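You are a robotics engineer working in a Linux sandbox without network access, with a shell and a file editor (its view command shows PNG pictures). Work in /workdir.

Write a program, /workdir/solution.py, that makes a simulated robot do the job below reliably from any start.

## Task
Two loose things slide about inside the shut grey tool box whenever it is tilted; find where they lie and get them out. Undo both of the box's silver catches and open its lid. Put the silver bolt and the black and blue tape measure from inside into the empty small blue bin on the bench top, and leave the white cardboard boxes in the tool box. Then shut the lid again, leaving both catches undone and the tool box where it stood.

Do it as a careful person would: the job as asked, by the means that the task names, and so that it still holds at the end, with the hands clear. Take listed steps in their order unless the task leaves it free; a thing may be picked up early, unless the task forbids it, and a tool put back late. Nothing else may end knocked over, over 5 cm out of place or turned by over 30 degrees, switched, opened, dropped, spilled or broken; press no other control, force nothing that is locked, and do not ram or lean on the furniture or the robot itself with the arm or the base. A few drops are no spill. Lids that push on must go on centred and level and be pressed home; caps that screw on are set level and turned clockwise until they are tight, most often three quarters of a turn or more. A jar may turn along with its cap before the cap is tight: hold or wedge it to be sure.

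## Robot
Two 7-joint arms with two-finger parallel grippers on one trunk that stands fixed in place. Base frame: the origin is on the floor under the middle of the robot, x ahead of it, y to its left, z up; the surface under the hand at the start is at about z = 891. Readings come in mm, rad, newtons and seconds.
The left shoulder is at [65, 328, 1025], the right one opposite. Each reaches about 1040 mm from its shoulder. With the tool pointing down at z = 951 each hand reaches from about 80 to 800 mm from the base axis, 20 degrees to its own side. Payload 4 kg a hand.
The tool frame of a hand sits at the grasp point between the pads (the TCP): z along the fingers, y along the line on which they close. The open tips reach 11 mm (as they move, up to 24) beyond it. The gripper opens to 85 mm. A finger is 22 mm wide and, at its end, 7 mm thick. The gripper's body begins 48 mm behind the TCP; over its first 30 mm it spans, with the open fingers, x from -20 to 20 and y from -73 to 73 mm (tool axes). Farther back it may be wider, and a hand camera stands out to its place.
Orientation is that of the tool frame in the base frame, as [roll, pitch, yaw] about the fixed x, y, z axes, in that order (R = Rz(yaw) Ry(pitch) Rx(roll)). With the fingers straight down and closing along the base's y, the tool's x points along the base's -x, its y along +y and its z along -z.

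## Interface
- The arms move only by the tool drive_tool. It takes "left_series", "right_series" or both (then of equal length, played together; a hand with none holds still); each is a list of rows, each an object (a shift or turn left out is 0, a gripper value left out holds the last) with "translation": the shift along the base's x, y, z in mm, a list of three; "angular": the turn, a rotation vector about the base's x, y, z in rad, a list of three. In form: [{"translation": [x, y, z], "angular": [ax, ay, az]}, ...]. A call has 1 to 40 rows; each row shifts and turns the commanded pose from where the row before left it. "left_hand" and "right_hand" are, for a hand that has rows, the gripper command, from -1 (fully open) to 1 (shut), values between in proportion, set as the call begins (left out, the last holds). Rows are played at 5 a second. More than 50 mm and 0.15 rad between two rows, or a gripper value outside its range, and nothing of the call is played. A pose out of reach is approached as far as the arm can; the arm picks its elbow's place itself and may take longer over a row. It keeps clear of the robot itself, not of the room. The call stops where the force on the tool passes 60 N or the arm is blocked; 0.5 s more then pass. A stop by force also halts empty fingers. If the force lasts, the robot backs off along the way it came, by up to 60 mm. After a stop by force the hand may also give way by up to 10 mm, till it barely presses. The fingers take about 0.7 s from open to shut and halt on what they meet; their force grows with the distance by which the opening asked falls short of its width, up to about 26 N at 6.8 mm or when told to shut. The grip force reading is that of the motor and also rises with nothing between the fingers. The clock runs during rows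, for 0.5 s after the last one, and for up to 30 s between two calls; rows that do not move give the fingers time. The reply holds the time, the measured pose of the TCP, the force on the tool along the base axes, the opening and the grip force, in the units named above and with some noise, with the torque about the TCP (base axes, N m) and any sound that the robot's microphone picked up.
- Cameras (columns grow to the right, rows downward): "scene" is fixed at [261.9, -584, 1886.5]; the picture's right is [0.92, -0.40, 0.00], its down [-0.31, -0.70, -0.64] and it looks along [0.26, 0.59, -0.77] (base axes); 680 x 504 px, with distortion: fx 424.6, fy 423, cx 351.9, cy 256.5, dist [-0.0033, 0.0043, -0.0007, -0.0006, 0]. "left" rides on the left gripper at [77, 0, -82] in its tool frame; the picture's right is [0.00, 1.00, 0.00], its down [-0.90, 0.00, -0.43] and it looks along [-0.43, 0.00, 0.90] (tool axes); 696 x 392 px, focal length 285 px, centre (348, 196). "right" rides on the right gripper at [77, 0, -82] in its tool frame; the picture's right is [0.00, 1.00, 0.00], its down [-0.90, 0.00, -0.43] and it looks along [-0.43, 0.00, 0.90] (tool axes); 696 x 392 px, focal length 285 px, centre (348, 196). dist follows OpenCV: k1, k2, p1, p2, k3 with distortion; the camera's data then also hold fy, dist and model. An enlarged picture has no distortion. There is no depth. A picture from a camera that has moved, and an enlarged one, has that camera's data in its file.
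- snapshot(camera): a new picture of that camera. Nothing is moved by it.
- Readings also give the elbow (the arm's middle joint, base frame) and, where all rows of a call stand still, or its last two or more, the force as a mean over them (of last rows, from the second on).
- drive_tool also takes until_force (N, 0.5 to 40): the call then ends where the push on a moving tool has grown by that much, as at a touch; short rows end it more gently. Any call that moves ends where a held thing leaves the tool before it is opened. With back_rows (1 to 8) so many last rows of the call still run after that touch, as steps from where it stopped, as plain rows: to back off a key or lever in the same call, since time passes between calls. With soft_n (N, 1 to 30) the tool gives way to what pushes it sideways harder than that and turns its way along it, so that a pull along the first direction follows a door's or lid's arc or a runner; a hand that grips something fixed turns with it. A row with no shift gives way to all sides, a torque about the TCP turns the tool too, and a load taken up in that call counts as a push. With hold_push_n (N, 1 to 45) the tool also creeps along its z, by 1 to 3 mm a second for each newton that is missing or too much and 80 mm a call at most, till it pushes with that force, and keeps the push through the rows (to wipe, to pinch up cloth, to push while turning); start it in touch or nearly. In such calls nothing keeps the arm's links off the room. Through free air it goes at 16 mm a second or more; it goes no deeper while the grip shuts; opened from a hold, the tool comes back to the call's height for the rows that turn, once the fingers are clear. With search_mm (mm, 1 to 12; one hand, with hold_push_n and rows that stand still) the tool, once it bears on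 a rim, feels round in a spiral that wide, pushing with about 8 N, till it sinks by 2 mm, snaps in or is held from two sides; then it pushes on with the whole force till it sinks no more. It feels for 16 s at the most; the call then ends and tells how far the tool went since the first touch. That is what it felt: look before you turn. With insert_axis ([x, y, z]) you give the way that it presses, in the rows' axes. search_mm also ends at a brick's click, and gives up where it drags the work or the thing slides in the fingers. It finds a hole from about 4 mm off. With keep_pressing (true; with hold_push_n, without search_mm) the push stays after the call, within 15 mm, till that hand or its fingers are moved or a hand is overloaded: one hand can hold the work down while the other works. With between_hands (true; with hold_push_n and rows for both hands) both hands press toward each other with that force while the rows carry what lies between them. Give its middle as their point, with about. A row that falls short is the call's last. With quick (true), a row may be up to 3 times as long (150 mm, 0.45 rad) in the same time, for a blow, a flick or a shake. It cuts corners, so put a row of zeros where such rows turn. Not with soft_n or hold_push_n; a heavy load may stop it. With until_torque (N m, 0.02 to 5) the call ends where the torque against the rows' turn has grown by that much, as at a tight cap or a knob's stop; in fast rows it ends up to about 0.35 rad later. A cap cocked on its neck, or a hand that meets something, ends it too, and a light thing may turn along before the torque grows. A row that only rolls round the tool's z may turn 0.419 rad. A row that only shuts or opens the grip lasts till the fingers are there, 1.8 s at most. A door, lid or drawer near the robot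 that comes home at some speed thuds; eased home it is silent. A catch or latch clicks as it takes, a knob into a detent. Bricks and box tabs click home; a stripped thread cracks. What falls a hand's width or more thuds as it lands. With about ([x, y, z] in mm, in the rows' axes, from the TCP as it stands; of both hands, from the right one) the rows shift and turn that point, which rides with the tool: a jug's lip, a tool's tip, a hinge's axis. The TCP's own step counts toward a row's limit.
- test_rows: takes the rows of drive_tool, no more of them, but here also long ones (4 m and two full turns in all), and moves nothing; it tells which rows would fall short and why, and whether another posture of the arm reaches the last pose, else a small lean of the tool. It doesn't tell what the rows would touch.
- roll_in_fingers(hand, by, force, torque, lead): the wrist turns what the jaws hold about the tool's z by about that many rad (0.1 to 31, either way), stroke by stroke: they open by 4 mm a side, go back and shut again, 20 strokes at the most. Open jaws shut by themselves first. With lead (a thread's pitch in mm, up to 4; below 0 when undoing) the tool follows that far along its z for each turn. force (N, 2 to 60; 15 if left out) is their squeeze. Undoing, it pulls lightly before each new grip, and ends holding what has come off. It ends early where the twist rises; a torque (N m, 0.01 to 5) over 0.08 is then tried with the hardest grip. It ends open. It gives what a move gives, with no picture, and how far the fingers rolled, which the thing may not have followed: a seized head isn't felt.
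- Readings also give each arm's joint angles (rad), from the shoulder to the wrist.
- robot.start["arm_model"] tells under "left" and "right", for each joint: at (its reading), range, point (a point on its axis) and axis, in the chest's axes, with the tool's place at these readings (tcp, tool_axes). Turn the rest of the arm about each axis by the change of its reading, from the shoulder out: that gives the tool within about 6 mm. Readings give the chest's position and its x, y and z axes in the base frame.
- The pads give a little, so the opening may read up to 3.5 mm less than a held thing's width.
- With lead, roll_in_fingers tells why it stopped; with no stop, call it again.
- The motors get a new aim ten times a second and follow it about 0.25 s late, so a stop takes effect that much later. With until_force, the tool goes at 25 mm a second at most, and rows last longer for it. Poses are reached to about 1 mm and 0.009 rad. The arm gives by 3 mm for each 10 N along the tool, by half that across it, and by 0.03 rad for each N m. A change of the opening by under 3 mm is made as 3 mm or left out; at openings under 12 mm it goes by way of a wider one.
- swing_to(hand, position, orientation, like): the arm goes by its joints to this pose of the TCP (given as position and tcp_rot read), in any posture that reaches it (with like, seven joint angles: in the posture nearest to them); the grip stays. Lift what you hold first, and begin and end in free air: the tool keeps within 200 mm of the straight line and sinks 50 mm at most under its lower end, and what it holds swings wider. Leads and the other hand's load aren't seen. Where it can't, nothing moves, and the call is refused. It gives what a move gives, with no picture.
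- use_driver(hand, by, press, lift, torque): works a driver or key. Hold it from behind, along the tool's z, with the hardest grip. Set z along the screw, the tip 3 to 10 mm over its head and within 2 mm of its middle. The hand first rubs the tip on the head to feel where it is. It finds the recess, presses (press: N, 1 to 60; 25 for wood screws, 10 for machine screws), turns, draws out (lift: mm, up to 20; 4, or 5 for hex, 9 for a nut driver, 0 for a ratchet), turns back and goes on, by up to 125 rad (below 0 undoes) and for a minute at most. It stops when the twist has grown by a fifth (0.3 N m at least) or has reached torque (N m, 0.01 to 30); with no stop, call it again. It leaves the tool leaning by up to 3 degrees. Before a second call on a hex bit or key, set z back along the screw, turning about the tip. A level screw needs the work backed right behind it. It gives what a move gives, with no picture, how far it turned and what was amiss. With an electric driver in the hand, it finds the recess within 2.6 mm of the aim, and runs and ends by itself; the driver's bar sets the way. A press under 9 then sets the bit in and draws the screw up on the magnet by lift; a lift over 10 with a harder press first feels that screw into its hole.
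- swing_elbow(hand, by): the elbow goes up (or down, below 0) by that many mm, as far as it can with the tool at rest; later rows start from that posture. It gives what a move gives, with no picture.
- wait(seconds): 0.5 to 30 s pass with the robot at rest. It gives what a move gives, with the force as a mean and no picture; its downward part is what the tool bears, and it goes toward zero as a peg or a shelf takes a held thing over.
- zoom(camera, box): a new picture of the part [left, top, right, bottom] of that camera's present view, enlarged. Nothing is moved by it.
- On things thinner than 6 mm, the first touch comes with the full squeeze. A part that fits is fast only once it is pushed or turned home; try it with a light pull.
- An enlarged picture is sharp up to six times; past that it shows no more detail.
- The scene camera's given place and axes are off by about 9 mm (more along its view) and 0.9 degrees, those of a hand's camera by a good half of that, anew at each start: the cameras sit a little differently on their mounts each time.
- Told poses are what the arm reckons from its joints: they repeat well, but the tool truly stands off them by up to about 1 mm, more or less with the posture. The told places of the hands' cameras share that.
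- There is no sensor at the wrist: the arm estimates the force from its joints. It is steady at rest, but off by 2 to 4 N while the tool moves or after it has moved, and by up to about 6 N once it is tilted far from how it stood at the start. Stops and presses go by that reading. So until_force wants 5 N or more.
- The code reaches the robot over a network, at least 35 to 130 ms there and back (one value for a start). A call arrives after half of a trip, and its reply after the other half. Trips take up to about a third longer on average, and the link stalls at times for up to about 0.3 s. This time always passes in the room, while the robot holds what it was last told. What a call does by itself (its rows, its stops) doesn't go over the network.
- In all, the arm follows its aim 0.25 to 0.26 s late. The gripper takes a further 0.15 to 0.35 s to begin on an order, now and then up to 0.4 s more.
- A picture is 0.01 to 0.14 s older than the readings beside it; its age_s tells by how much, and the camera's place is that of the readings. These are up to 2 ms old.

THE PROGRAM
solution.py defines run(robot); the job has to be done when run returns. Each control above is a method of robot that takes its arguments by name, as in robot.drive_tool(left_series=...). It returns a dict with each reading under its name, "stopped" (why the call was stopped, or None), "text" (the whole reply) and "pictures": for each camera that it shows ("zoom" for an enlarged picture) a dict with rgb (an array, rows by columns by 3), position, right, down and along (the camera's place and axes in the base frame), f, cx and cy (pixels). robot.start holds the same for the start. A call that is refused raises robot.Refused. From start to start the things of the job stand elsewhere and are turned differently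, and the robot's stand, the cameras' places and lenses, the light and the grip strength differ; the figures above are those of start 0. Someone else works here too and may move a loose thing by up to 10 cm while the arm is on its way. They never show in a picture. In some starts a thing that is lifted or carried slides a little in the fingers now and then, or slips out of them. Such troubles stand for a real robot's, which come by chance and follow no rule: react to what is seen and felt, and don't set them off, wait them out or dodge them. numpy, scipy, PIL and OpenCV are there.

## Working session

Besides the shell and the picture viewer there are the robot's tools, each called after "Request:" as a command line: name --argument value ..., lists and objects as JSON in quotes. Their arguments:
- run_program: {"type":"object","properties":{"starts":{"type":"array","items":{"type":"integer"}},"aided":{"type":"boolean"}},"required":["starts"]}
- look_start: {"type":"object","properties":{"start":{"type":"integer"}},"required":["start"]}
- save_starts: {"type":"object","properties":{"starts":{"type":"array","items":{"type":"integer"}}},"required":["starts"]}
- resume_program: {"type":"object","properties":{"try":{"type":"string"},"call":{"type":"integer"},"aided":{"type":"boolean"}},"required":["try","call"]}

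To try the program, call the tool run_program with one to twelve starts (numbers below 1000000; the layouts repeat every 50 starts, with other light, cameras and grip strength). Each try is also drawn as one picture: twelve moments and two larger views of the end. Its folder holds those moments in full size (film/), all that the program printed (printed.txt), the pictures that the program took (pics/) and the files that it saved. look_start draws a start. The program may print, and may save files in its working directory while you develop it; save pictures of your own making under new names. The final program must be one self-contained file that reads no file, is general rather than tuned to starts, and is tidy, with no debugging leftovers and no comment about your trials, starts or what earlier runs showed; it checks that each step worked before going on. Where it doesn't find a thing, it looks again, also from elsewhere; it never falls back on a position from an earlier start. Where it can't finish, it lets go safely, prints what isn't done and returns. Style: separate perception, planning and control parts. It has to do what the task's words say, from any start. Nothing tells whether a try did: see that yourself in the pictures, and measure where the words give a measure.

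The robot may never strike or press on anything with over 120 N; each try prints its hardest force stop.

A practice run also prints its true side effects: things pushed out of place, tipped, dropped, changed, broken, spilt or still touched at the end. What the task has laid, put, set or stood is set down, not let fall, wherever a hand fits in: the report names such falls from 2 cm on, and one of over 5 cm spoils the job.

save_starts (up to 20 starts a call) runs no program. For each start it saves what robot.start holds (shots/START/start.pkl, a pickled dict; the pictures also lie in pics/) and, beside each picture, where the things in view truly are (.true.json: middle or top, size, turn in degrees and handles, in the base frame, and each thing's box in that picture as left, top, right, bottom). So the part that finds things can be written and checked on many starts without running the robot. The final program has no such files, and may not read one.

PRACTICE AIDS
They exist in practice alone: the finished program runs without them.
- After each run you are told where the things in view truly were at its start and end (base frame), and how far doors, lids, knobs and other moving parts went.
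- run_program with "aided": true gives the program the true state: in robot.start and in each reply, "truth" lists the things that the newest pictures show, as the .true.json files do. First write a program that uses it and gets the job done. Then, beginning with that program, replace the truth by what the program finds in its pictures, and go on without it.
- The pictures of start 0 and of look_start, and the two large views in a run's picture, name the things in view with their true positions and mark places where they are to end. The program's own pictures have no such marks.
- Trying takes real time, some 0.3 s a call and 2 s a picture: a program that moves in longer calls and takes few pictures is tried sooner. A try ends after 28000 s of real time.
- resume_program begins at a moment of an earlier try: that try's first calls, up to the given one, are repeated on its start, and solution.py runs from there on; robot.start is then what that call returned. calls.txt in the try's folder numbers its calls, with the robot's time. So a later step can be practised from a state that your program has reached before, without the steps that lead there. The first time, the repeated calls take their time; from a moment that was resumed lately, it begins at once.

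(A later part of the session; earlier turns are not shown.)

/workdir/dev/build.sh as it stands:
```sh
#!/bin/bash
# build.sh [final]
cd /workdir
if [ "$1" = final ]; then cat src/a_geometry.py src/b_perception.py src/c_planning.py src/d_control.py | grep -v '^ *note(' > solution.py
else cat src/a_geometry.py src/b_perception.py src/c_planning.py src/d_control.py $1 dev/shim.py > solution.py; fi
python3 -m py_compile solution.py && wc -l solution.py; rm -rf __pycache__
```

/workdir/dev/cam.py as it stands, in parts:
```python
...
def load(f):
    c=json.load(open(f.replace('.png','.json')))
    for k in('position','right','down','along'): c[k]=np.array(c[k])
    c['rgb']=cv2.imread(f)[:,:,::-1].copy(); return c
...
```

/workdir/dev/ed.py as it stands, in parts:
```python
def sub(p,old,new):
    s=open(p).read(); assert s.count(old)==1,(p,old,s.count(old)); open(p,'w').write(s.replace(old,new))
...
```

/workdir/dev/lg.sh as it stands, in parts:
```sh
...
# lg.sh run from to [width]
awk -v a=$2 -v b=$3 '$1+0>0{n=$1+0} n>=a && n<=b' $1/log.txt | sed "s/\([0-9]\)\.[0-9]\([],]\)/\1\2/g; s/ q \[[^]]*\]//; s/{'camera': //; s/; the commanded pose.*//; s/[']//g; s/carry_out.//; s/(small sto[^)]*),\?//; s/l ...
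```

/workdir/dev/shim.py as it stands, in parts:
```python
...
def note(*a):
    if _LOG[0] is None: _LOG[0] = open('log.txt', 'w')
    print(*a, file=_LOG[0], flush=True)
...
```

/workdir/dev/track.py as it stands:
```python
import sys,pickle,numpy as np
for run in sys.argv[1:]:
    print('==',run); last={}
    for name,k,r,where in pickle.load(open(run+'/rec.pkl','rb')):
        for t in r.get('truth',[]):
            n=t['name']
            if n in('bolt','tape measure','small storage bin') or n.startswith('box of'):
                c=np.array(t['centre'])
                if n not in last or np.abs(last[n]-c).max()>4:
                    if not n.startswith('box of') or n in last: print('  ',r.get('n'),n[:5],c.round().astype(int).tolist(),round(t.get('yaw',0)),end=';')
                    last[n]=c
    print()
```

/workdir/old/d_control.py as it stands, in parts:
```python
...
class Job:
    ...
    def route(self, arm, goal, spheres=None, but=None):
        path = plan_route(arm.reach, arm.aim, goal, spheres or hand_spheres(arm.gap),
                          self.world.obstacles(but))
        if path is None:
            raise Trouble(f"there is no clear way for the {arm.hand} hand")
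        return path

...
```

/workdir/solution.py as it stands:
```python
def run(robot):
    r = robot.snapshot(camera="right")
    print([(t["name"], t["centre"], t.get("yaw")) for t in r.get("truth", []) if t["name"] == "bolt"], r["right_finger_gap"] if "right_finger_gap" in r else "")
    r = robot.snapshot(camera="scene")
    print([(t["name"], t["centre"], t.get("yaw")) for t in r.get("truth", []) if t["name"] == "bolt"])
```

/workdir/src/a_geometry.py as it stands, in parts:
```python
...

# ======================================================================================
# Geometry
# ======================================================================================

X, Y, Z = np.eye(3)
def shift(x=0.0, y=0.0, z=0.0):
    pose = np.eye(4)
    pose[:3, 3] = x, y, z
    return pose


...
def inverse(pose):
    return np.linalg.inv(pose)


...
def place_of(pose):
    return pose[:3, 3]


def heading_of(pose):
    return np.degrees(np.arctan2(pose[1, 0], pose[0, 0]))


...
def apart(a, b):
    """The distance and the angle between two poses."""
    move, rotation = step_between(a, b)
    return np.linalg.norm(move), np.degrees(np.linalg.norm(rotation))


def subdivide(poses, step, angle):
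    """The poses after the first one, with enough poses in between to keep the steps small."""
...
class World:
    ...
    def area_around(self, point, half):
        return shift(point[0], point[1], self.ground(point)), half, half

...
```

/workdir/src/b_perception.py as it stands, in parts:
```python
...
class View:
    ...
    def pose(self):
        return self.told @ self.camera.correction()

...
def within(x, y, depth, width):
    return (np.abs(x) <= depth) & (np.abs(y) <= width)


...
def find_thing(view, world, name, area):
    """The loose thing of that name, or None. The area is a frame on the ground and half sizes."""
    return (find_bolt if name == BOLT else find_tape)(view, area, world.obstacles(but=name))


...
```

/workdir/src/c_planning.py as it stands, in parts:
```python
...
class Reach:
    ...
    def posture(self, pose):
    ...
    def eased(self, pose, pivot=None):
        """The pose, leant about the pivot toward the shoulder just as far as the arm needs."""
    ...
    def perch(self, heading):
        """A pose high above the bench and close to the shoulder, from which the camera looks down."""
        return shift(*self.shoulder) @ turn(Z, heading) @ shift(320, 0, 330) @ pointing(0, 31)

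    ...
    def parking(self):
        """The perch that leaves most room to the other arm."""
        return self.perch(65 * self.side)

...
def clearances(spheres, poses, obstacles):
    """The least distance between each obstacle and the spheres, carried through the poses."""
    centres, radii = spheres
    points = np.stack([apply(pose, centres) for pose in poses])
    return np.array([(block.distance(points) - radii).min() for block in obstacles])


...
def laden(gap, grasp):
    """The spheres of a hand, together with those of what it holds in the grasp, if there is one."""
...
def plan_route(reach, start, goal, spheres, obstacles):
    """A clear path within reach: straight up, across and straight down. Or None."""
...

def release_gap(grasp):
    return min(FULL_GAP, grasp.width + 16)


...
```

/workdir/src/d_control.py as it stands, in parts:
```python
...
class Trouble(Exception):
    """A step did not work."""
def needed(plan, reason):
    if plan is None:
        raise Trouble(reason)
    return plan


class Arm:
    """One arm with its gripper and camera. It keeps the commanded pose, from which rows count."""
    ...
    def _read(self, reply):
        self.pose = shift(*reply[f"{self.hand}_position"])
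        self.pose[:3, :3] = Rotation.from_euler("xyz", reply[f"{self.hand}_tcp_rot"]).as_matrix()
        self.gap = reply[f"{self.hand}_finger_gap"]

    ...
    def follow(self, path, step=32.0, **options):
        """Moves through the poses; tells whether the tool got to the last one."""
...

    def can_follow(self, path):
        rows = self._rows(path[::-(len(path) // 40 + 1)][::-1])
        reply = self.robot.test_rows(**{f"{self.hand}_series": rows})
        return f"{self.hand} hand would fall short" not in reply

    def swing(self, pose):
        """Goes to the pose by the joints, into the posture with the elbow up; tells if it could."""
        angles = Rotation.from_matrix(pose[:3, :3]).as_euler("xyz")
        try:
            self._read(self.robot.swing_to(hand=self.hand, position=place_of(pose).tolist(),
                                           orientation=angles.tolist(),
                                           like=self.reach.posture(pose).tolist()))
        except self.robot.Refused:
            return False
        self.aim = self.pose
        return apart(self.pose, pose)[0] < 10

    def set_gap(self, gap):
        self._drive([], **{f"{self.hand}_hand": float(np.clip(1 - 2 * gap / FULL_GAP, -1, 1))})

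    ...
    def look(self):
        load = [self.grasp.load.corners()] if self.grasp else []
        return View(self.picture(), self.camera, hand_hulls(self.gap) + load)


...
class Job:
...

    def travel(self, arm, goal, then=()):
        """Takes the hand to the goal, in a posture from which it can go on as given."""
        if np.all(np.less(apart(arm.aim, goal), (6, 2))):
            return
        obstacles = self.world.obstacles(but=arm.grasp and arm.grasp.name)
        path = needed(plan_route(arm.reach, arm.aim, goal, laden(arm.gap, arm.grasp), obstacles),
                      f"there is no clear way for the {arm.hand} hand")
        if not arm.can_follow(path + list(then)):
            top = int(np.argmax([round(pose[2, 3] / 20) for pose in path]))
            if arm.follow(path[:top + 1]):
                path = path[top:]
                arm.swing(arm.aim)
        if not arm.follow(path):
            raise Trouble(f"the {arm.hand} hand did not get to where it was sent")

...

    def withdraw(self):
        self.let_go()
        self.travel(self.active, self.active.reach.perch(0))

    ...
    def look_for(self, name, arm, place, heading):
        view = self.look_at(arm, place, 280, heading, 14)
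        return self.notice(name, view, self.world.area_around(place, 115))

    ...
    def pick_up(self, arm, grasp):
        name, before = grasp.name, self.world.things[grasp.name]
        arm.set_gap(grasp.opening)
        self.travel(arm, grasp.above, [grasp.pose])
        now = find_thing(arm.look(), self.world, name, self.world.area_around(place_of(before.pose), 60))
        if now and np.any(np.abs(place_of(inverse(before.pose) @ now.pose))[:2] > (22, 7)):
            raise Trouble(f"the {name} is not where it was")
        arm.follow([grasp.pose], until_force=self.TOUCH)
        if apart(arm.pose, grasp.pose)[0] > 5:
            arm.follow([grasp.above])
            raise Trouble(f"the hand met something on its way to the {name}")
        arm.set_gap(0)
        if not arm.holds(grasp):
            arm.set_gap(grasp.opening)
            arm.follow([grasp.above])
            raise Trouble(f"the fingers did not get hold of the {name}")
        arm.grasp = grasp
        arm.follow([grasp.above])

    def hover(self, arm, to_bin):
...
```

```bash
cd /workdir && cat dev/ed.py && python3 - <<'E'
exec(open('dev/ed.py').read())
sub(c,'''def release_gap(grasp):''','''def plan_lift(reach, grasp, obstacles):
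    """Where to lift a thing to: straight up or back along the tool, whichever leaves more room."""
    def room(pose):
        way = subdivide([grasp.pose, pose], 15, 5)
        return min(8, clearances(laden(grasp.width, grasp), way, obstacles).min())

    upright = reach.eased(shift(z=70) @ grasp.pose)
    poses = filter(reach.reaches, [upright] + subdivide([upright, grasp.above], 15, 5))
    return max(poses, key=room, default=grasp.above)


def release_gap(grasp):''')
sub(d,'''    def can_follow(self, path):''','''    def is_at(self, pose):
        return np.all(np.less(apart(self.aim, pose), (6, 2)))

    def can_follow(self, path):''')
sub(d,'''        """Goes to the pose by the joints, into the posture with the elbow up; tells if it could."""
        angles = Rotation.from_matrix(pose[:3, :3]).as_euler("xyz")
        try:
            self._read(self.robot.swing_to(hand=self.hand, position=place_of(pose).tolist(),
                                           orientation=angles.tolist(),
                                           like=self.reach.posture(pose).tolist()))
        except self.robot.Refused:
            return False
        self.aim = self.pose
        return apart(self.pose, pose)[0] < 10
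''','''        """Goes to the pose by the joints, into the posture with the elbow up, if it can."""
        angles = Rotation.from_matrix(pose[:3, :3]).as_euler("xyz")
        with suppress(self.robot.Refused):
            self._read(self.robot.swing_to(hand=self.hand, position=place_of(pose).tolist(),
                                           orientation=angles.tolist(),
                                           like=self.reach.posture(pose).tolist()))
            self.aim = self.pose
''')
old=open(d).read()
i=old.index('    def travel(self'); j=old.index('    def withdraw(self')
open(d,'w').write(old[:i]+'''    def route(self, arm, goal):
        obstacles = self.world.obstacles(but=arm.grasp and arm.grasp.name)
        return needed(plan_route(arm.reach, arm.aim, goal, laden(arm.gap, arm.grasp), obstacles),
                      f"there is no clear way for the {arm.hand} hand")

    def unwind(self, arm, perch):
        """Takes the hand up to a perch, where the arm has room to get into its usual posture."""
        arm.follow(self.route(arm, perch))
        if arm.pose[2, 3] > perch[2, 3] - 50:
            arm.swing(perch)
        if not arm.is_at(perch):
            raise Trouble(f"the {arm.hand} hand did not get up and out of the way")

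    def travel(self, arm, goal, then=()):
        """Takes the hand to the goal, in a posture from which it can go on as given."""
        if arm.is_at(goal):
            return
        path = self.route(arm, goal)
        if not arm.can_follow(path + list(then)):
            self.unwind(arm, arm.reach.perch(0))
            path = self.route(arm, goal)
        if not arm.follow(path):
            raise Trouble(f"the {arm.hand} hand did not get to where it was sent")

    def activate(self, arm):
        """Parks the other arm, so that this one has the bench to itself."""
        for other in self.arms:
            if other is not arm and not other.is_at(other.reach.parking()):
                self.unwind(other, other.reach.parking())
        self.active = arm

'''+old[j:])
sub(d,'''        name, before = grasp.name, self.world.things[grasp.name]
        arm.set_gap(grasp.opening)
        self.travel(arm, grasp.above, [grasp.pose])
        now = find_thing(arm.look(), self.world, name, self.world.area_around(place_of(before.pose), 60))
        if now and np.any(np.abs(place_of(inverse(before.pose) @ now.pose))[:2] > (22, 7)):
            raise Trouble(f"the {name} is not where it was")
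''','''        world, name = self.world, grasp.name
        thing, place = world.things[name], place_of(world.things[name].pose)
        arm.set_gap(grasp.opening)
        self.travel(arm, grasp.above, [grasp.pose])
        if not lies_like(find_thing(arm.look(), world, name, world.area_around(place, 60)), thing):
            if not lies_like(self.look_for(name, arm, place, heading_of(grasp.pose)), thing):
                raise Trouble(f"the {name} is not where it was")
            self.travel(arm, grasp.above, [grasp.pose])
''')
sub(d,'''        arm.grasp = grasp
        arm.follow([grasp.above])
''','''        arm.grasp = grasp
        arm.follow([plan_lift(arm.reach, grasp, world.obstacles(but=name))])
''')
sub(b,'''

# ======================================================================================
# Perception: laying the edges''','''

def lies_like(found, before):
    """Whether a thing was found, and so near its place before that the same grasp will do."""
    return found and within(*place_of(inverse(before.pose) @ found.pose)[:2], 22, 7)


# ======================================================================================
# Perception: laying the edges''')
E
grep -h -A2 'pick_up/look/picture' runs/01[56]*/log.txt | grep '^bolt\|^tape' | awk '{printf "%s %s; ", substr($1,1,1), $2}'
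```

```text
def sub(p,old,new):
    s=open(p).read(); assert s.count(old)==1,(p,old,s.count(old)); open(p,'w').write(s.replace(old,new))
a='src/a_geometry.py'; b='src/b_perception.py'; c='src/c_planning.py'; d='src/d_control.py'
b 0.96; b 1.1; t 1.45; t 1.32; t 1.86; t 1.3; b 1.16; t 1.37; t 1.22; b 1.19; b 1.23; t 1.55; t 1.21; b 0.85; t 1.44; t 1.28; t 1.82; t 1.47; b 1.07; t 1.54; t 1.21; b 1.16; b 1.24; t 1.51; t 1.38; b 0.82; t 1.4; t 1.18; b 1.12; t 1.59; t 1.32; b 1.14; t 1.32; t 1.26; t 1.56; t 1.31; b 1.16; t 1.31; t 1.14; b 1.1; t 1.45; t 1.23; b 1.13; b 1.02; b 0.72; t 1.71; t 1.36; t 1.79; t 1.17; b 0.88; b 1.08; t 1.35; t 1.14; b 1.18; t 1.46; t 1.22; b 0.35; b 0.49; b 0.61; t 1.38; t 1.18; 
```

```bash
cd /workdir && grep -h -A2 'look_for/look_at/look/picture' runs/01[56]*/log.txt | grep '^tape' | awk '{printf "%s%s", $2, (NR%2?"/":"  ")}'; echo
cat > dev/x_drop.py <<'E'


# ---------------- development only: opens the fingers once per thing during the carry ----------------
_plain_drive = Arm._drive
_dropped = {}
def _dropping_drive(self, path, **options):
    import sys
    f = sys._getframe(1); names = []
    while f: names.append(f.f_code.co_name); f = f.f_back
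    if self.grasp and 'hover' in names and len(path) > 4 and _dropped.get(self.grasp.name, 0) < 1:
        _dropped[self.grasp.name] = _dropped.get(self.grasp.name, 0) + 1
        rng = np.random.default_rng(int(np.sum(self.robot.start['pictures']['left']['rgb'])) + len(_dropped))
        k = int(rng.integers(0, int(0.85 * len(path))))
        if k: _plain_drive(self, path[:k], **options)
        note('INJECT', self.grasp.name, k, len(path), place_of(self.pose).round())
        _plain_drive(self, [], **{self.hand + '_hand': 1 - 2 * (self.grasp.width + 8) / 85})
        _plain_drive(self, [], **{self.hand + '_hand': 1.0})
        return False
    return _plain_drive(self, path, **options)
Arm._drive = _dropping_drive
E
dev/build.sh dev/x_drop.py
```

```text
1.68/1.31  1.75/1.53  1.97/1.49  2.15/1.47  1.38/1.15  2.05/1.5  1.46/1.23  2.08/1.61  1.73/1.43  1.85/1.65  1.86/1.64  2.04/1.6  1.73/1.37  1.77/1.41  1.38/1.17  2.01/1.46  1.73/1.36  2.1/1.45  1.36/1.1  1.39/1.16  1.74/1.24  1.36/1.27  2.05/1.61  1.77/1.37  1.51/1.38  1.72/1.32  1.73/1.12  1.71/1.21  2.14/1.55  1.36/1.08  2.06/1.68  1.37/1.2  1.92/1.49  1.41/1.26  2.18/1.52  
1656 solution.py
```

Request:
run_program --starts '[204,207,210,211,214,215,217,218,221,223]' --aided true

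```text
start 204: the program ran to its end; ended at 298 s after 161 calls; force stops 0; side effects: none; picture: runs/018_start204/film.png
truly, at the start (base frame, mm): left tool box catch middle [484.0, 310.0, 1009.0], turned to 0.0 degrees (shut 0.0, open 80.0); right tool box catch middle [484.0, 90.0, 1009.0], turned to 0.0 degrees (shut 0.0, open 80.0); tool box lid middle [598.0, 200.0, 1057.0], turned to -0.0 degrees (shut 0.0, open 105.0); small storage bin middle [423.0, -210.0, 966.0], turned -13.0 degrees; tool box middle [603.0, 200.0, 954.0], turned -90.0 degrees
truly, at the end (base frame, mm): left tool box catch middle [469.0, 310.0, 979.0], turned to 80.0 degrees (shut 0.0, open 80.0); right tool box catch middle [469.0, 90.0, 979.0], turned to 80.0 degrees (shut 0.0, open 80.0); tool box lid middle [598.0, 200.0, 1057.0], turned to -0.0 degrees (shut 0.0, open 105.0); small storage bin middle [423.0, -210.0, 966.0], turned -13.0 degrees; tape measure middle [412.0, -256.0, 928.0], turned -83.0 degrees
truly, parts that move: left tool box catch turns from 0 (shut) to 80 (open) degrees: 0 at the start, 0 to 80 on the way, 80 at the end; right tool box catch turns from 0 (shut) to 80 (open) degrees: 0 at the start, 0 to 80 on the way, 80 at the end; tool box lid turns from 0 (shut) to 105 (open) degrees: -0 at the start, -0 to 105 on the way, -0 at the end
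While trying to put the bolt into the bin: the bolt slipped out of the fingers.
While trying to put the tape measure into the bin: the tape measure slipped out of the fingers.
All steps are done. The tool box stands 2 mm and 0 degrees from where it stood.

start 207: the program ran to its end; ended at 334 s after 187 calls; force stops 0; side effects: none; picture: runs/018_start207/film.png
truly, at the start (base frame, mm): left tool box catch middle [434.0, 310.0, 1009.0], turned to 0.0 degrees (shut 0.0, open 80.0); right tool box catch middle [434.0, 90.0, 1009.0], turned to 0.0 degrees (shut 0.0, open 80.0); tool box lid middle [548.0, 200.0, 1057.0], turned to -0.0 degrees (shut 0.0, open 105.0); small storage bin middle [362.0, -243.0, 966.0], turned 2.0 degrees; tool box middle [553.0, 200.0, 954.0], turned -90.0 degrees
truly, at the end (base frame, mm): left tool box catch middle [419.0, 310.0, 979.0], turned to 80.0 degrees (shut 0.0, open 80.0); right tool box catch middle [419.0, 90.0, 979.0], turned to 80.0 degrees (shut 0.0, open 80.0); tool box lid middle [548.0, 200.0, 1057.0], turned to -0.0 degrees (shut 0.0, open 105.0); small storage bin middle [362.0, -243.0, 966.0], turned 2.0 degrees; tape measure middle [358.0, -198.0, 928.0], turned -68.0 degrees
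truly, parts that move: left tool box catch turns from 0 (shut) to 80 (open) degrees: 0 at the start, 0 to 80 on the way, 80 at the end; right tool box catch turns from 0 (shut) to 80 (open) degrees: 0 at the start, 0 to 80 on the way, 80 at the end; tool box lid turns from 0 (shut) to 105 (open) degrees: -0 at the start, -0 to 105 on the way, -0 at the end
While trying to put the bolt into the bin: the bolt slipped out of the fingers.
While trying to put the tape measure into the bin: the tape measure slipped out of the fingers.
All steps are done. The tool box stands 2 mm and 0 degrees from where it stood.

start 210: the program ran to its end; ended at 524 s after 251 calls; force stops 0; side effects: none; picture: runs/018_start210/film.png
truly, at the start (base frame, mm): left tool box catch middle [484.0, 310.0, 1009.0], turned to 0.0 degrees (shut 0.0, open 80.0); right tool box catch middle [484.0, 90.0, 1009.0], turned to 0.0 degrees (shut 0.0, open 80.0); tool box lid middle [598.0, 200.0, 1057.0], turned to -0.0 degrees (shut 0.0, open 105.0); small storage bin middle [429.0, -405.0, 966.0], turned -1.0 degrees; tool box middle [603.0, 200.0, 954.0], turned -90.0 degrees
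truly, at the end (base frame, mm): left tool box catch middle [469.0, 310.0, 979.0], turned to 80.0 degrees (shut 0.0, open 80.0); right tool box catch middle [469.0, 90.0, 979.0], turned to 80.0 degrees (shut 0.0, open 80.0); tool box lid middle [776.0, 200.0, 1110.0], turned to 105.0 degrees (shut 0.0, open 105.0); bolt middle [447.0, -455.0, 901.0], turned 63.0 degrees; small storage bin middle [429.0, -405.0, 966.0], turned -1.0 degrees; tape measure middle [531.0, -209.0, 907.0], turned -82.0 degrees; box of short screws middle [606.0, 63.0, 921.0], turned -90.0 degrees; large storage bin middle [875.0, -370.0, 1048.0], turned -88.0 degrees; tool box middle [604.0, 200.0, 954.0], turned -90.0 degrees
truly, parts that move: left tool box catch turns from 0 (shut) to 80 (open) degrees: 0 at the start, 0 to 80 on the way, 80 at the end; right tool box catch turns from 0 (shut) to 80 (open) degrees: 0 at the start, 0 to 80 on the way, 80 at the end; tool box lid turns from 0 (shut) to 105 (open) degrees: -0 at the start, -0 to 105 on the way, 105 at the end
While trying to put the bolt into the bin: the bolt slipped out of the fingers.
While trying to put the tape measure into the bin: the tape measure slipped out of the fingers.
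While trying to put the tape measure into the bin: the hand met something on its way to the tape measure.
While trying to put the tape measure into the bin: the hand met something on its way to the tape measure.
While trying to put the tape measure into the bin: the hand met something on its way to the tape measure.
While trying to put the tape measure into the bin: the hand met something on its way to the tape measure.
While trying to put the tape measure into the bin: the hand met something on its way to the tape measure.
While trying to put the tape measure into the bin: the hand met something on its way to the tape measure.
While trying to put the tape measure into the bin: the hand met something on its way to the tape measure.
While trying to put the tape measure into the bin: there is no clear way for the right hand.
While trying to put the tape measure into the bin: the pictures do not show the tape measure.
While trying to put the tape measure into the bin: the pictures do not show the tape measure.
While trying to put the tape measure into the bin: the pictures do not show the tape measure.
While trying to put the tape measure into the bin: the pictures do not show the tape measure.
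While trying to put the tape measure into the bin: the pictures do not show the tape measure.
While trying to put the tape measure into the bin: the pictures do not show the tape measure.
Stopped: the pictures do not show the tape measure. Not done: put the tape measure into the bin; shut the lid; see that the left catch is still undone; see that the right catch is still undone.
Not done: draw the hand back (there is no clear way for the right hand).

start 211: the program ran to its end; ended at 566 s after 294 calls; force stops 0; side effects: none; picture: runs/018_start211/film.png
truly, at the start (base frame, mm): left tool box catch middle [484.0, 360.0, 1009.0], turned to 0.0 degrees (shut 0.0, open 80.0); right tool box catch middle [484.0, 140.0, 1009.0], turned to 0.0 degrees (shut 0.0, open 80.0); tool box lid middle [598.0, 250.0, 1057.0], turned to -0.0 degrees (shut 0.0, open 105.0); small storage bin middle [406.0, -334.0, 966.0], turned -22.0 degrees
truly, at the end (base frame, mm): left tool box catch middle [469.0, 356.0, 979.0], turned to 80.0 degrees (shut 0.0, open 80.0); right tool box catch middle [471.0, 136.0, 979.0], turned to 80.0 degrees (shut 0.0, open 80.0); tool box lid middle [776.0, 248.0, 1110.0], turned to 105.0 degrees (shut 0.0, open 105.0); bolt middle [412.0, -317.0, 901.0], turned 71.0 degrees; small storage bin middle [406.0, -334.0, 966.0], turned -22.0 degrees; tape measure middle [497.0, -70.0, 907.0], turned -79.0 degrees
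truly, parts that move: left tool box catch turns from 0 (shut) to 80 (open) degrees: 0 at the start, 0 to 80 on the way, 80 at the end; right tool box catch turns from 0 (shut) to 80 (open) degrees: 0 at the start, 0 to 80 on the way, 80 at the end; tool box lid turns from 0 (shut) to 105 (open) degrees: -0 at the start, -0 to 105 on the way, 105 at the end
While trying to put the bolt into the bin: the bolt slipped out of the fingers.
While trying to put the tape measure into the bin: the tape measure slipped out of the fingers.
While trying to put the tape measure into the bin: the hand met something on its way to the tape measure.
While trying to put the tape measure into the bin: the tape measure is not where it was.
While trying to put the tape measure into the bin: the tape measure is not where it was.
While trying to put the tape measure into the bin: the hand met something on its way to the tape measure.
While trying to put the tape measure into the bin: the tape measure is not where it was.
While trying to put the tape measure into the bin: the hand met something on its way to the tape measure.
While trying to put the tape measure into the bin: the hand met something on its way to the tape measure.
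While trying to put the tape measure into the bin: the hand met something on its way to the tape measure.
While trying to put the tape measure into the bin: the hand met something on its way to the tape measure.
While trying to put the tape measure into the bin: the hand met something on its way to the tape measure.
While trying to put the tape measure into the bin: the hand met something on its way to the tape measure.
While trying to put the tape measure into the bin: the hand met something on its way to the tape measure.
Stopped: the hand met something on its way to the tape measure. Not done: put the tape measure into the bin; shut the lid; see that the left catch is still undone; see that the right catch is still undone.

start 214: the program ran to its end; ended at 479 s after 196 calls; force stops 0; side effects: none; picture: runs/018_start214/film.png
truly, at the start (base frame, mm): left tool box catch middle [484.0, 360.0, 1009.0], turned to 0.0 degrees (shut 0.0, open 80.0); right tool box catch middle [484.0, 140.0, 1009.0], turned to 0.0 degrees (shut 0.0, open 80.0); tool box lid middle [598.0, 250.0, 1057.0], turned to -0.0 degrees (shut 0.0, open 105.0); small storage bin middle [425.0, -266.0, 966.0], turned 176.0 degrees
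truly, at the end (base frame, mm): left tool box catch middle [469.0, 360.0, 979.0], turned to 80.0 degrees (shut 0.0, open 80.0); right tool box catch middle [469.0, 140.0, 979.0], turned to 80.0 degrees (shut 0.0, open 80.0); tool box lid middle [776.0, 250.0, 1110.0], turned to 105.0 degrees (shut 0.0, open 105.0); bolt middle [548.0, 117.0, 900.0], turned -77.0 degrees; small storage bin middle [425.0, -266.0, 966.0], turned 176.0 degrees; tape measure middle [429.0, -223.0, 928.0], turned -75.0 degrees
truly, parts that move: left tool box catch turns from 0 (shut) to 80 (open) degrees: 0 at the start, 0 to 80 on the way, 80 at the end; right tool box catch turns from 0 (shut) to 80 (open) degrees: 0 at the start, 0 to 80 on the way, 80 at the end; tool box lid turns from 0 (shut) to 105 (open) degrees: -0 at the start, -0 to 105 on the way, 105 at the end
While trying to put the bolt into the bin: the bolt slipped out of the fingers.
While trying to put the bolt into the bin: the left hand did not get to where it was sent.
While trying to put the bolt into the bin: no hand can get at the bolt.
While trying to put the bolt into the bin: no hand can get at the bolt.
While trying to put the bolt into the bin: no hand can get at the bolt.
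While trying to put the bolt into the bin: no hand can get at the bolt.
While trying to put the bolt into the bin: no hand can get at the bolt.
While trying to put the bolt into the bin: no hand can get at the bolt.
While trying to put the bolt into the bin: no hand can get at the bolt.
While trying to put the bolt into the bin: no hand can get at the bolt.
While trying to put the bolt into the bin: no hand can get at the bolt.
While trying to put the bolt into the bin: no hand can get at the bolt.
While trying to put the bolt into the bin: no hand can get at the bolt.
Stopped: no hand can get at the bolt. Not done: put the bolt into the bin; put the tape measure into the bin; shut the lid; see that the left catch is still undone; see that the right catch is still undone.

start 215: the program ran to its end; ended at 853 s after 528 calls; force stops 0; side effects: none; picture: runs/018_start215/film.png
truly, at the start (base frame, mm): left tool box catch middle [534.0, 360.0, 1009.0], turned to 0.0 degrees (shut 0.0, open 80.0); right tool box catch middle [534.0, 140.0, 1009.0], turned to 0.0 degrees (shut 0.0, open 80.0); tool box lid middle [648.0, 250.0, 1057.0], turned to -0.0 degrees (shut 0.0, open 105.0); small storage bin middle [448.0, -269.0, 966.0], turned -16.0 degrees; tool box middle [653.0, 250.0, 954.0], turned -90.0 degrees
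truly, at the end (base frame, mm): left tool box catch middle [519.0, 360.0, 979.0], turned to 80.0 degrees (shut 0.0, open 80.0); right tool box catch middle [519.0, 140.0, 979.0], turned to 80.0 degrees (shut 0.0, open 80.0); tool box lid middle [825.0, 250.0, 1110.0], turned to 105.0 degrees (shut 0.0, open 105.0); small storage bin middle [448.0, -269.0, 966.0], turned -16.0 degrees; tape measure middle [598.0, 93.0, 929.0], turned 86.0 degrees
truly, parts that move: left tool box catch turns from 0 (shut) to 80 (open) degrees: 0 at the start, 0 to 80 on the way, 80 at the end; right tool box catch turns from 0 (shut) to 80 (open) degrees: 0 at the start, 0 to 80 on the way, 80 at the end; tool box lid turns from 0 (shut) to 105 (open) degrees: -0 at the start, -0 to 105 on the way, 105 at the end
While trying to put the bolt into the bin: the bolt slipped out of the fingers.
While trying to put the bolt into the bin: the tape measure slipped out of the fingers.
While trying to put the bolt into the bin: the pictures do not show the tape measure.
While trying to put the bolt into the bin: the pictures do not show the tape measure.
While trying to put the bolt into the bin: the pictures do not show the tape measure.
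While trying to put the bolt into the bin: the pictures do not show the tape measure.
While trying to put the bolt into the bin: the pictures do not show the tape measure.
While trying to put the bolt into the bin: the bolt is not where it was.
While trying to put the bolt into the bin: the right hand did not get to where it was sent.
While trying to put the bolt into the bin: the bolt is not where it was.
While trying to put the bolt into the bin: the bolt is not where it was.
While trying to put the bolt into the bin: the bolt is not where it was.
While trying to put the bolt into the bin: the bolt is not where it was.
While trying to put the bolt into the bin: the bolt is not where it was.
Stopped: the bolt is not where it was. Not done: put the bolt into the bin; put the tape measure into the bin; shut the lid; see that the left catch is still undone; see that the right catch is still undone.

start 217: the program ran to its end; ended at 246 s after 141 calls; force stops 0; side effects: none; picture: runs/018_start217/film.png
truly, at the start (base frame, mm): left tool box catch middle [434.0, 310.0, 1009.0], turned to 0.0 degrees (shut 0.0, open 80.0); right tool box catch middle [434.0, 90.0, 1009.0], turned to 0.0 degrees (shut 0.0, open 80.0); tool box lid middle [548.0, 200.0, 1057.0], turned to -0.0 degrees (shut 0.0, open 105.0); small storage bin middle [350.0, -217.0, 966.0], turned 166.0 degrees; tool box middle [553.0, 200.0, 954.0], turned -90.0 degrees
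truly, at the end (base frame, mm): left tool box catch middle [419.0, 311.0, 979.0], turned to 80.0 degrees (shut 0.0, open 80.0); right tool box catch middle [418.0, 91.0, 979.0], turned to 80.0 degrees (shut 0.0, open 80.0); tool box lid middle [547.0, 201.0, 1057.0], turned to -0.0 degrees (shut 0.0, open 105.0); bolt middle [340.0, -169.0, 904.0], turned -60.0 degrees; small storage bin middle [350.0, -217.0, 966.0], turned 166.0 degrees; tape measure middle [374.0, -146.0, 911.0], turned 120.0 degrees
truly, parts that move: left tool box catch turns from 0 (shut) to 80 (open) degrees: 0 at the start, 0 to 80 on the way, 80 at the end; right tool box catch turns from 0 (shut) to 80 (open) degrees: 0 at the start, 0 to 80 on the way, 80 at the end; tool box lid turns from 0 (shut) to 105 (open) degrees: -0 at the start, -0 to 105 on the way, -0 at the end
While trying to put the bolt into the bin: the bolt slipped out of the fingers.
While trying to put the tape measure into the bin: the tape measure slipped out of the fingers.
All steps are done. The tool box stands 4 mm and 1 degrees from where it stood.

start 218: the program ran to its end; ended at 432 s after 187 calls; force stops 0; side effects: none; picture: runs/018_start218/film.png
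truly, at the start (base frame, mm): left tool box catch middle [484.0, 310.0, 1009.0], turned to 0.0 degrees (shut 0.0, open 80.0); right tool box catch middle [484.0, 90.0, 1009.0], turned to 0.0 degrees (shut 0.0, open 80.0); tool box lid middle [598.0, 200.0, 1057.0], turned to -0.0 degrees (shut 0.0, open 105.0); small storage bin middle [416.0, -224.0, 966.0], turned 174.0 degrees; tool box middle [603.0, 200.0, 954.0], turned -90.0 degrees
truly, at the end (base frame, mm): left tool box catch middle [469.0, 310.0, 979.0], turned to 80.0 degrees (shut 0.0, open 80.0); right tool box catch middle [469.0, 90.0, 979.0], turned to 80.0 degrees (shut 0.0, open 80.0); tool box lid middle [776.0, 200.0, 1110.0], turned to 105.0 degrees (shut 0.0, open 105.0); bolt middle [527.0, 51.0, 902.0], turned -50.0 degrees; small storage bin middle [416.0, -224.0, 966.0], turned 174.0 degrees; tape measure middle [421.0, -177.0, 928.0], turned -76.0 degrees
truly, parts that move: left tool box catch turns from 0 (shut) to 80 (open) degrees: 0 at the start, 0 to 80 on the way, 80 at the end; right tool box catch turns from 0 (shut) to 80 (open) degrees: 0 at the start, 0 to 80 on the way, 80 at the end; tool box lid turns from 0 (shut) to 105 (open) degrees: -0 at the start, -0 to 105 on the way, 105 at the end
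While trying to put the bolt into the bin: the bolt slipped out of the fingers.
While trying to put the bolt into the bin: the tape measure slipped out of the fingers.
While trying to put the bolt into the bin: no hand can get at the bolt.
While trying to put the bolt into the bin: no hand can get at the bolt.
While trying to put the bolt into the bin: no hand can get at the bolt.
While trying to put the bolt into the bin: no hand can get at the bolt.
While trying to put the bolt into the bin: no hand can get at the bolt.
While trying to put the bolt into the bin: no hand can get at the bolt.
While trying to put the bolt into the bin: no hand can get at the bolt.
While trying to put the bolt into the bin: no hand can get at the bolt.
While trying to put the bolt into the bin: no hand can get at the bolt.
While trying to put the bolt into the bin: no hand can get at the bolt.
While trying to put the bolt into the bin: no hand can get at the bolt.
Stopped: no hand can get at the bolt. Not done: put the bolt into the bin; put the tape measure into the bin; shut the lid; see that the left catch is still undone; see that the right catch is still undone.

start 221: the program ran to its end; ended at 354 s after 183 calls; force stops 0; side effects: none; picture: runs/018_start221/film.png
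truly, at the start (base frame, mm): left tool box catch middle [484.0, 260.0, 1009.0], turned to 0.0 degrees (shut 0.0, open 80.0); right tool box catch middle [484.0, 40.0, 1009.0], turned to 0.0 degrees (shut 0.0, open 80.0); tool box lid middle [598.0, 150.0, 1057.0], turned to -0.0 degrees (shut 0.0, open 105.0); small storage bin middle [422.0, -304.0, 966.0], turned 10.0 degrees; tool box middle [603.0, 150.0, 954.0], turned -90.0 degrees
truly, at the end (base frame, mm): left tool box catch middle [466.0, 259.0, 979.0], turned to 80.0 degrees (shut 0.0, open 80.0); right tool box catch middle [466.0, 39.0, 979.0], turned to 80.0 degrees (shut 0.0, open 80.0); tool box lid middle [594.0, 149.0, 1057.0], turned to -0.0 degrees (shut 0.0, open 105.0); bolt middle [416.0, -271.0, 901.0], turned -82.0 degrees; small storage bin middle [422.0, -304.0, 966.0], turned 10.0 degrees; tape measure middle [429.0, -347.0, 928.0], turned -80.0 degrees
truly, parts that move: left tool box catch turns from 0 (shut) to 80 (open) degrees: 0 at the start, 0 to 80 on the way, 80 at the end; right tool box catch turns from 0 (shut) to 80 (open) degrees: 0 at the start, 0 to 80 on the way, 80 at the end; tool box lid turns from 0 (shut) to 105 (open) degrees: -0 at the start, -0 to 105 on the way, -0 at the end
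While trying to put the bolt into the bin: the bolt slipped out of the fingers.
While trying to put the tape measure into the bin: the tape measure slipped out of the fingers.
All steps are done. The tool box stands 3 mm and 1 degrees from where it stood.

start 223: the program ran to its end; ended at 283 s after 148 calls; force stops 0; side effects: none; picture: runs/018_start223/film.png
truly, at the start (base frame, mm): left tool box catch middle [484.0, 310.0, 1009.0], turned to 0.0 degrees (shut 0.0, open 80.0); right tool box catch middle [484.0, 90.0, 1009.0], turned to 0.0 degrees (shut 0.0, open 80.0); tool box lid middle [598.0, 200.0, 1057.0], turned to -0.0 degrees (shut 0.0, open 105.0); small storage bin middle [404.0, -330.0, 966.0], turned -179.0 degrees; tool box middle [603.0, 200.0, 954.0], turned -90.0 degrees
truly, at the end (base frame, mm): left tool box catch middle [470.0, 311.0, 979.0], turned to 80.0 degrees (shut 0.0, open 80.0); right tool box catch middle [470.0, 91.0, 979.0], turned to 80.0 degrees (shut 0.0, open 80.0); tool box lid middle [598.0, 201.0, 1057.0], turned to -0.0 degrees (shut 0.0, open 105.0); bolt middle [403.0, -303.0, 904.0], turned -90.0 degrees; small storage bin middle [403.0, -330.0, 966.0], turned -179.0 degrees; tape measure middle [529.0, -251.0, 907.0], turned -16.0 degrees
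truly, parts that move: left tool box catch turns from 0 (shut) to 80 (open) degrees: 0 at the start, 0 to 80 on the way, 80 at the end; right tool box catch turns from 0 (shut) to 80 (open) degrees: 0 at the start, 0 to 80 on the way, 80 at the end; tool box lid turns from 0 (shut) to 105 (open) degrees: -0 at the start, -0 to 105 on the way, -0 at the end
While trying to put the bolt into the bin: the bolt slipped out of the fingers.
While trying to put the tape measure into the bin: the tape measure slipped out of the fingers.
While trying to put the tape measure into the bin: no hand can get at the tape measure.
All steps are done. The tool box stands 6 mm and 0 degrees from where it stood.
```

```bash
cd /workdir && grep -H INJECT runs/018*/log.txt | sed 's/runs.018_start//; s/.log.txt:INJECT//' | tr '\n' ';'; echo; python3 dev/track.py runs/018_start{204,207,210,211,214,215,217,218,221,223} | cut -c1-420; n=$(grep -n 'INJECT tape' runs/018_start210/log.txt | cut -d: -f1); tail -n +$n runs/018_start210/log.txt | head -36 | sed "s/\([0-9]\)\.[0-9]\([],]\)/\1\2/g; s/ q \[[^]]*\]//; s/{'camera.*//; s/; the commanded pose.*//; s/carry_out.//" | cut -c1-150
```

```text
204 bolt 2 19 [ 600.  154. 1041.];204 tape measure 0 23 [ 598.  243. 1007.];207 bolt 11 19 [ 455.  -24. 1089.];207 tape measure 9 21 [ 489.  104. 1106.];210 bolt 7 23 [ 550.   81. 1090.];210 tape measure 21 27 [ 441. -224. 1104.];211 bolt 14 25 [ 464.  -39. 1092.];211 tape measure 9 33 [ 503.  165. 1109.];214 bolt 7 21 [ 571.  122. 1092.];214 tape measure 20 25 [ 465. -120. 1110.];215 bolt 7 21 [ 615.  127. 1090.];215 tape measure 11 25 [ 584.  115. 1107.];217 bolt 1 19 [ 551.  155. 1016.];217 tape measure 23 29 [ 386. -154. 1108.];218 bolt 7 19 [ 562.   82. 1089.];218 tape measure 3 21 [ 599.  242. 1079.];221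 bolt 4 21 [ 600.  119. 1090.];221 tape measure 15 25 [ 506. -104. 1110.];223 bolt 2 23 [ 600.  166. 1043.];223 tape measure 28 39 [ 485. -138. 1164.];
== runs/018_start204
   None small [423, -210, 966] -13;   56 bolt [600, 150, 904] -90;   56 tape  [599, 242, 928] -90;   91 bolt [432, -170, 1071] -100;   96 bolt [433, -171, 903] -100;   119 tape  [591, 242, 928] -87;   132 tape  [413, -258, 1096] -82;   137 tape  [412, -256, 928] -83;
== runs/018_start207
   None small [362, -243, 966] 2;   56 bolt [550, 150, 904] -90;   56 tape  [549, 241, 928] -90;   78 bolt [429, -35, 899] 146;   91 bolt [363, -287, 1071] 76;   96 bolt [362, -288, 903] 76;   120 tape  [489, 104, 928] -91;   145 tape  [349, -20, 924] -1;   158 tape  [358, -198, 1097] -68;   163 tape  [358, -198, 928] -68;
== runs/018_start210
   None small [429, -405, 966] -1;   56 bolt [600, 150, 904] -90;   56 tape  [599, 241, 928] -90;   87 bolt [532, 80, 901] -77;   105 bolt [444, -461, 1074] 54;   108 bolt [381, -283, 1224] 19;   118 bolt [447, -455, 901] 63;   146 tape  [517, -211, 907] -86;   199 tape  [523, -211, 907] -83;   219 tape  [529, -209, 907] -81;
== runs/018_start211
   None small [406, -334, 966] -22;   56 bolt [601, 197, 904] -90;   56 tape  [600, 289, 928] -90;   81 bolt [464, -51, 897] 142;   94 bolt [414, -320, 1068] 73;   99 bolt [412, -317, 901] 71;   123 tape  [548, 193, 911] -88;   218 tape  [486, -71, 907] -84;   218 box o [622, 116, 921] -101;   262 tape  [492, -70, 907] -82;   292 tape  [497, -70, 907] -79;
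== runs/018_start214
   None small [425, -266, 966] 176;   56 bolt [600, 200, 904] -90;   56 tape  [600, 291, 928] -90;   78 bolt [548, 117, 900] -77;   106 tape  [561, -47, 924] 0;   120 tape  [430, -225, 1093] -75;   125 tape  [429, -223, 928] -75;
== runs/018_start215
   None small [448, -269, 966] -16;   56 bolt [650, 200, 904] -90;   56 tape  [649, 292, 928] -90;   78 bolt [566, 113, 904] -100;   97 bolt [566, 134, 904] -96;   97 tape  [598, 93, 929] 86;
== runs/018_start217
   None small [350, -217, 966] 166;   56 bolt [550, 150, 904] -90;   56 tape  [550, 242, 928] -90;   91 bolt [360, -180, 1072] -104;   96 bolt [360, -180, 904] -104;   120 bolt [340, -169, 904] -60;   120 tape  [374, -146, 911] 120;
== runs/018_start218
   None small [416, -224, 966] 174;   56 bolt [600, 150, 904] -90;   56 tape  [599, 241, 928] -90;   78 bolt [527, 51, 902] -50;   111 tape  [421, -178, 1096] -75;   116 tape  [421, -177, 928] -76;
== runs/018_start221
   None small [422, -304, 966] 10;   56 bolt [600, 100, 904] -90;   56 tape  [599, 192, 928] -90;   78 bolt [585, 110, 901] -80;   91 bolt [418, -273, 1069] -82;   96 bolt [416, -271, 901] -82;   120 tape  [544, -137, 924] -82;   139 tape  [584, -171, 924] -47;   152 tape  [430, -346, 1091] -80;   157 tape  [429, -347, 928] -80;
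== runs/018_start223
   None small [404, -330, 966] -179;   56 bolt [600, 150, 904] -90;   56 tape  [599, 242, 928] -90;   78 bolt [606, 163, 904] -91;   91 bolt [404, -306, 1071] -90;   96 bolt [403, -303, 904] -90;   122 tape  [529, -251, 907] -16;
INJECT tape measure 21 27 [ 441. -224. 1104.]
141 move/set_down/hover/travel/follow r t 301.8 [441, -224, 1104] F [0, 1, 0] gap 40.3 0.1 ['heard: thud']
142 move/set_down/hover/travel/follow r t 303.2 [441, -224, 1104] F [0, 1, 0] gap 0.0 23.6 
143 let_go/release/set_gap r t 304.8 [441, -224, 1104] F [0, 1, 0] gap 48.4 0.1 
145 is_in_bin/find/look_for/look_at/travel/follow r t 307.3 [443, -202, 1112] F [1, 0, 2] gap 48.4 0.0 
146 is_in_bin/find/look_for/look_at/look/picture 
tape 1.24 [ 394. -298.  891.]
tape 1.35 [ 516. -210.  891.]
148 move/look_for/look_at/travel/follow r t 322.8 [498, -188, 1093] F [0, 0, 0] gap 48.4 0.0 
149 move/look_for/look_at/travel/follow r t 324.0 [500, -191, 1093] F [-0, 2, 0] gap 48.4 0.0 
150 move/look_for/look_at/look/picture 
tape 1.22 [ 520. -202.  891.]
tape 1.33 [ 516. -212.  891.]
151 move/pick_up/set_gap r t 330.1 [500, -191, 1093] F [-0, 2, 0] gap 85.2 0.1 
153 move/pick_up/travel/follow r t 332.5 [499, -194, 981] F [-1, 4, 1] gap 85.2 0.1 
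154 move/pick_up/look/picture 
tape 1.45 [ 497. -199.  891.]
tape 1.39 [ 519. -215.  891.]
156 move/pick_up/look_for/look_at/travel/follow r t 335.4 [500, -193, 1093] F [-2, 2, 1] gap 85.2 0.0 
157 move/pick_up/look_for/look_at/look/picture 
tape 1.24 [ 520. -202.  891.]
tape 1.39 [ 516. -212.  891.]
159 move/pick_up/travel/follow r t 338.5 [500, -193, 981] F [-0, 1, 0] gap 85.2 0.0 
160 move/pick_up/follow r t 341.6 [512, -206, 931] F [-1, 1, 3] gap 85.2 0.1 ["stopped in row 3 (right hand): the force on the tool changed by as much
161 move/pick_up/follow r t 342.8 [497, -194, 983] F [0, 3, 0] gap 85.2 0.1 
163 is_in_bin/find/look_for/look_at/travel/follow r t 345.1 [498, -193, 1095] F [-1, 2, 1] gap 85.2 0.0 
164 is_in_bin/find/look_for/look_at/look/picture 
tape 1.26 [ 520. -202.  891.]
tape 1.34 [ 518. -212.  891.]
165 move/look_for/look_at/look/picture 
tape 1.27 [ 520. -202.  891.]
tape 1.34 [ 518. -212.  891.]
166 move/pick_up/set_gap r t 357.3 [498, -193, 1095] F [-1, 2, 1] gap 85.2 0.0 
168 move/pick_up/travel/follow r t 359.7 [500, -193, 983] F [-0, 1, 0] gap 85.2 0.1 
169 move/pick_up/look/picture 
tape 1.25 [ 499. -201.  891.]
```

```bash
cd /workdir && cat dev/rec.py | head -30; grep -n 'picture' runs/018_start211/log.txt | awk '{print $1}' | cut -d: -f2 | tr '\n' ' '; echo; grep -n 'picture' runs/018_start223/log.txt | awk '{print $1}' | cut -d: -f2 | tr '\n' ' '; python3 - <<'E'
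import pickle,cv2,numpy as np
ims=[]
for run,ns in (('210',(150,154)),('211',(123,126,218)),('223',(122,))):
    R=pickle.load(open(f'runs/018_start{run}/rec.pkl','rb'))
    for n,k,r,w in R:
        if r.get('n') in ns:
            im=r['pictures'][k['camera']]['rgb'].copy(); cv2.putText(im,f"{run} {r['n']}",(5,20),0,.6,(255,0,0),2); ims.append(im)
while len(ims)%2: ims.append(ims[0]*0)
cv2.imwrite('m.png',np.vstack([np.hstack(ims[i:i+2]) for i in range(0,len(ims),2)])[...,::-1])
E
```

```text
import pickle,sys,numpy as np,cv2
def recs(run): return pickle.load(open(run+'/rec.pkl','rb'))
def sheet(ims,nc,out='m.png',scale=1):
    h=max(i.shape[0] for i in ims); w=max(i.shape[1] for i in ims)
    S=np.zeros((h*((len(ims)+nc-1)//nc),w*nc,3),np.uint8)
    for k,i in enumerate(ims):
        if i.ndim==2: i=np.dstack([i]*3)
        S[h*(k//nc):h*(k//nc)+i.shape[0],w*(k%nc):w*(k%nc)+i.shape[1]]=i
    if scale!=1: S=cv2.resize(S,None,fx=scale,fy=scale,interpolation=cv2.INTER_AREA)
    cv2.imwrite(out,S[:,:,::-1])
def label(im,t):
    im=np.ascontiguousarray(im).copy(); cv2.putText(im,str(t),(3,16),0,.6,(255,0,0),2); return im
if __name__=='__main__':
    ns=list(map(int,sys.argv[4:])); ims=[]
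    for name,k,r,where in recs(sys.argv[1])[1:]:
        if (not ns and k['camera']!='scene') or r['n'] in ns: ims.append(label(list(r['pictures'].values())[0]['rgb'],f"{r['n']} {where}"))
    sheet(ims,int(sys.argv[2]),scale=float(sys.argv[3]))
1 2 6 8 10 12 17 18 22 30 31 35 43 44 48 56 59 60 63 66 70 81 84 88 94 99 102 105 108 112 123 126 130 133 140 143 147 150 153 156 160 163 166 169 173 176 183 186 190 193 196 199 203 206 218 223 227 232 233 237 242 243 247 252 253 257 262 263 267 272 273 277 282 283 287 292 
1 2 6 8 10 12 17 18 22 30 31 35 43 44 48 56 59 60 63 67 78 81 85 91 96 99 102 107 111 122 125 130 134 144 145 146 
```

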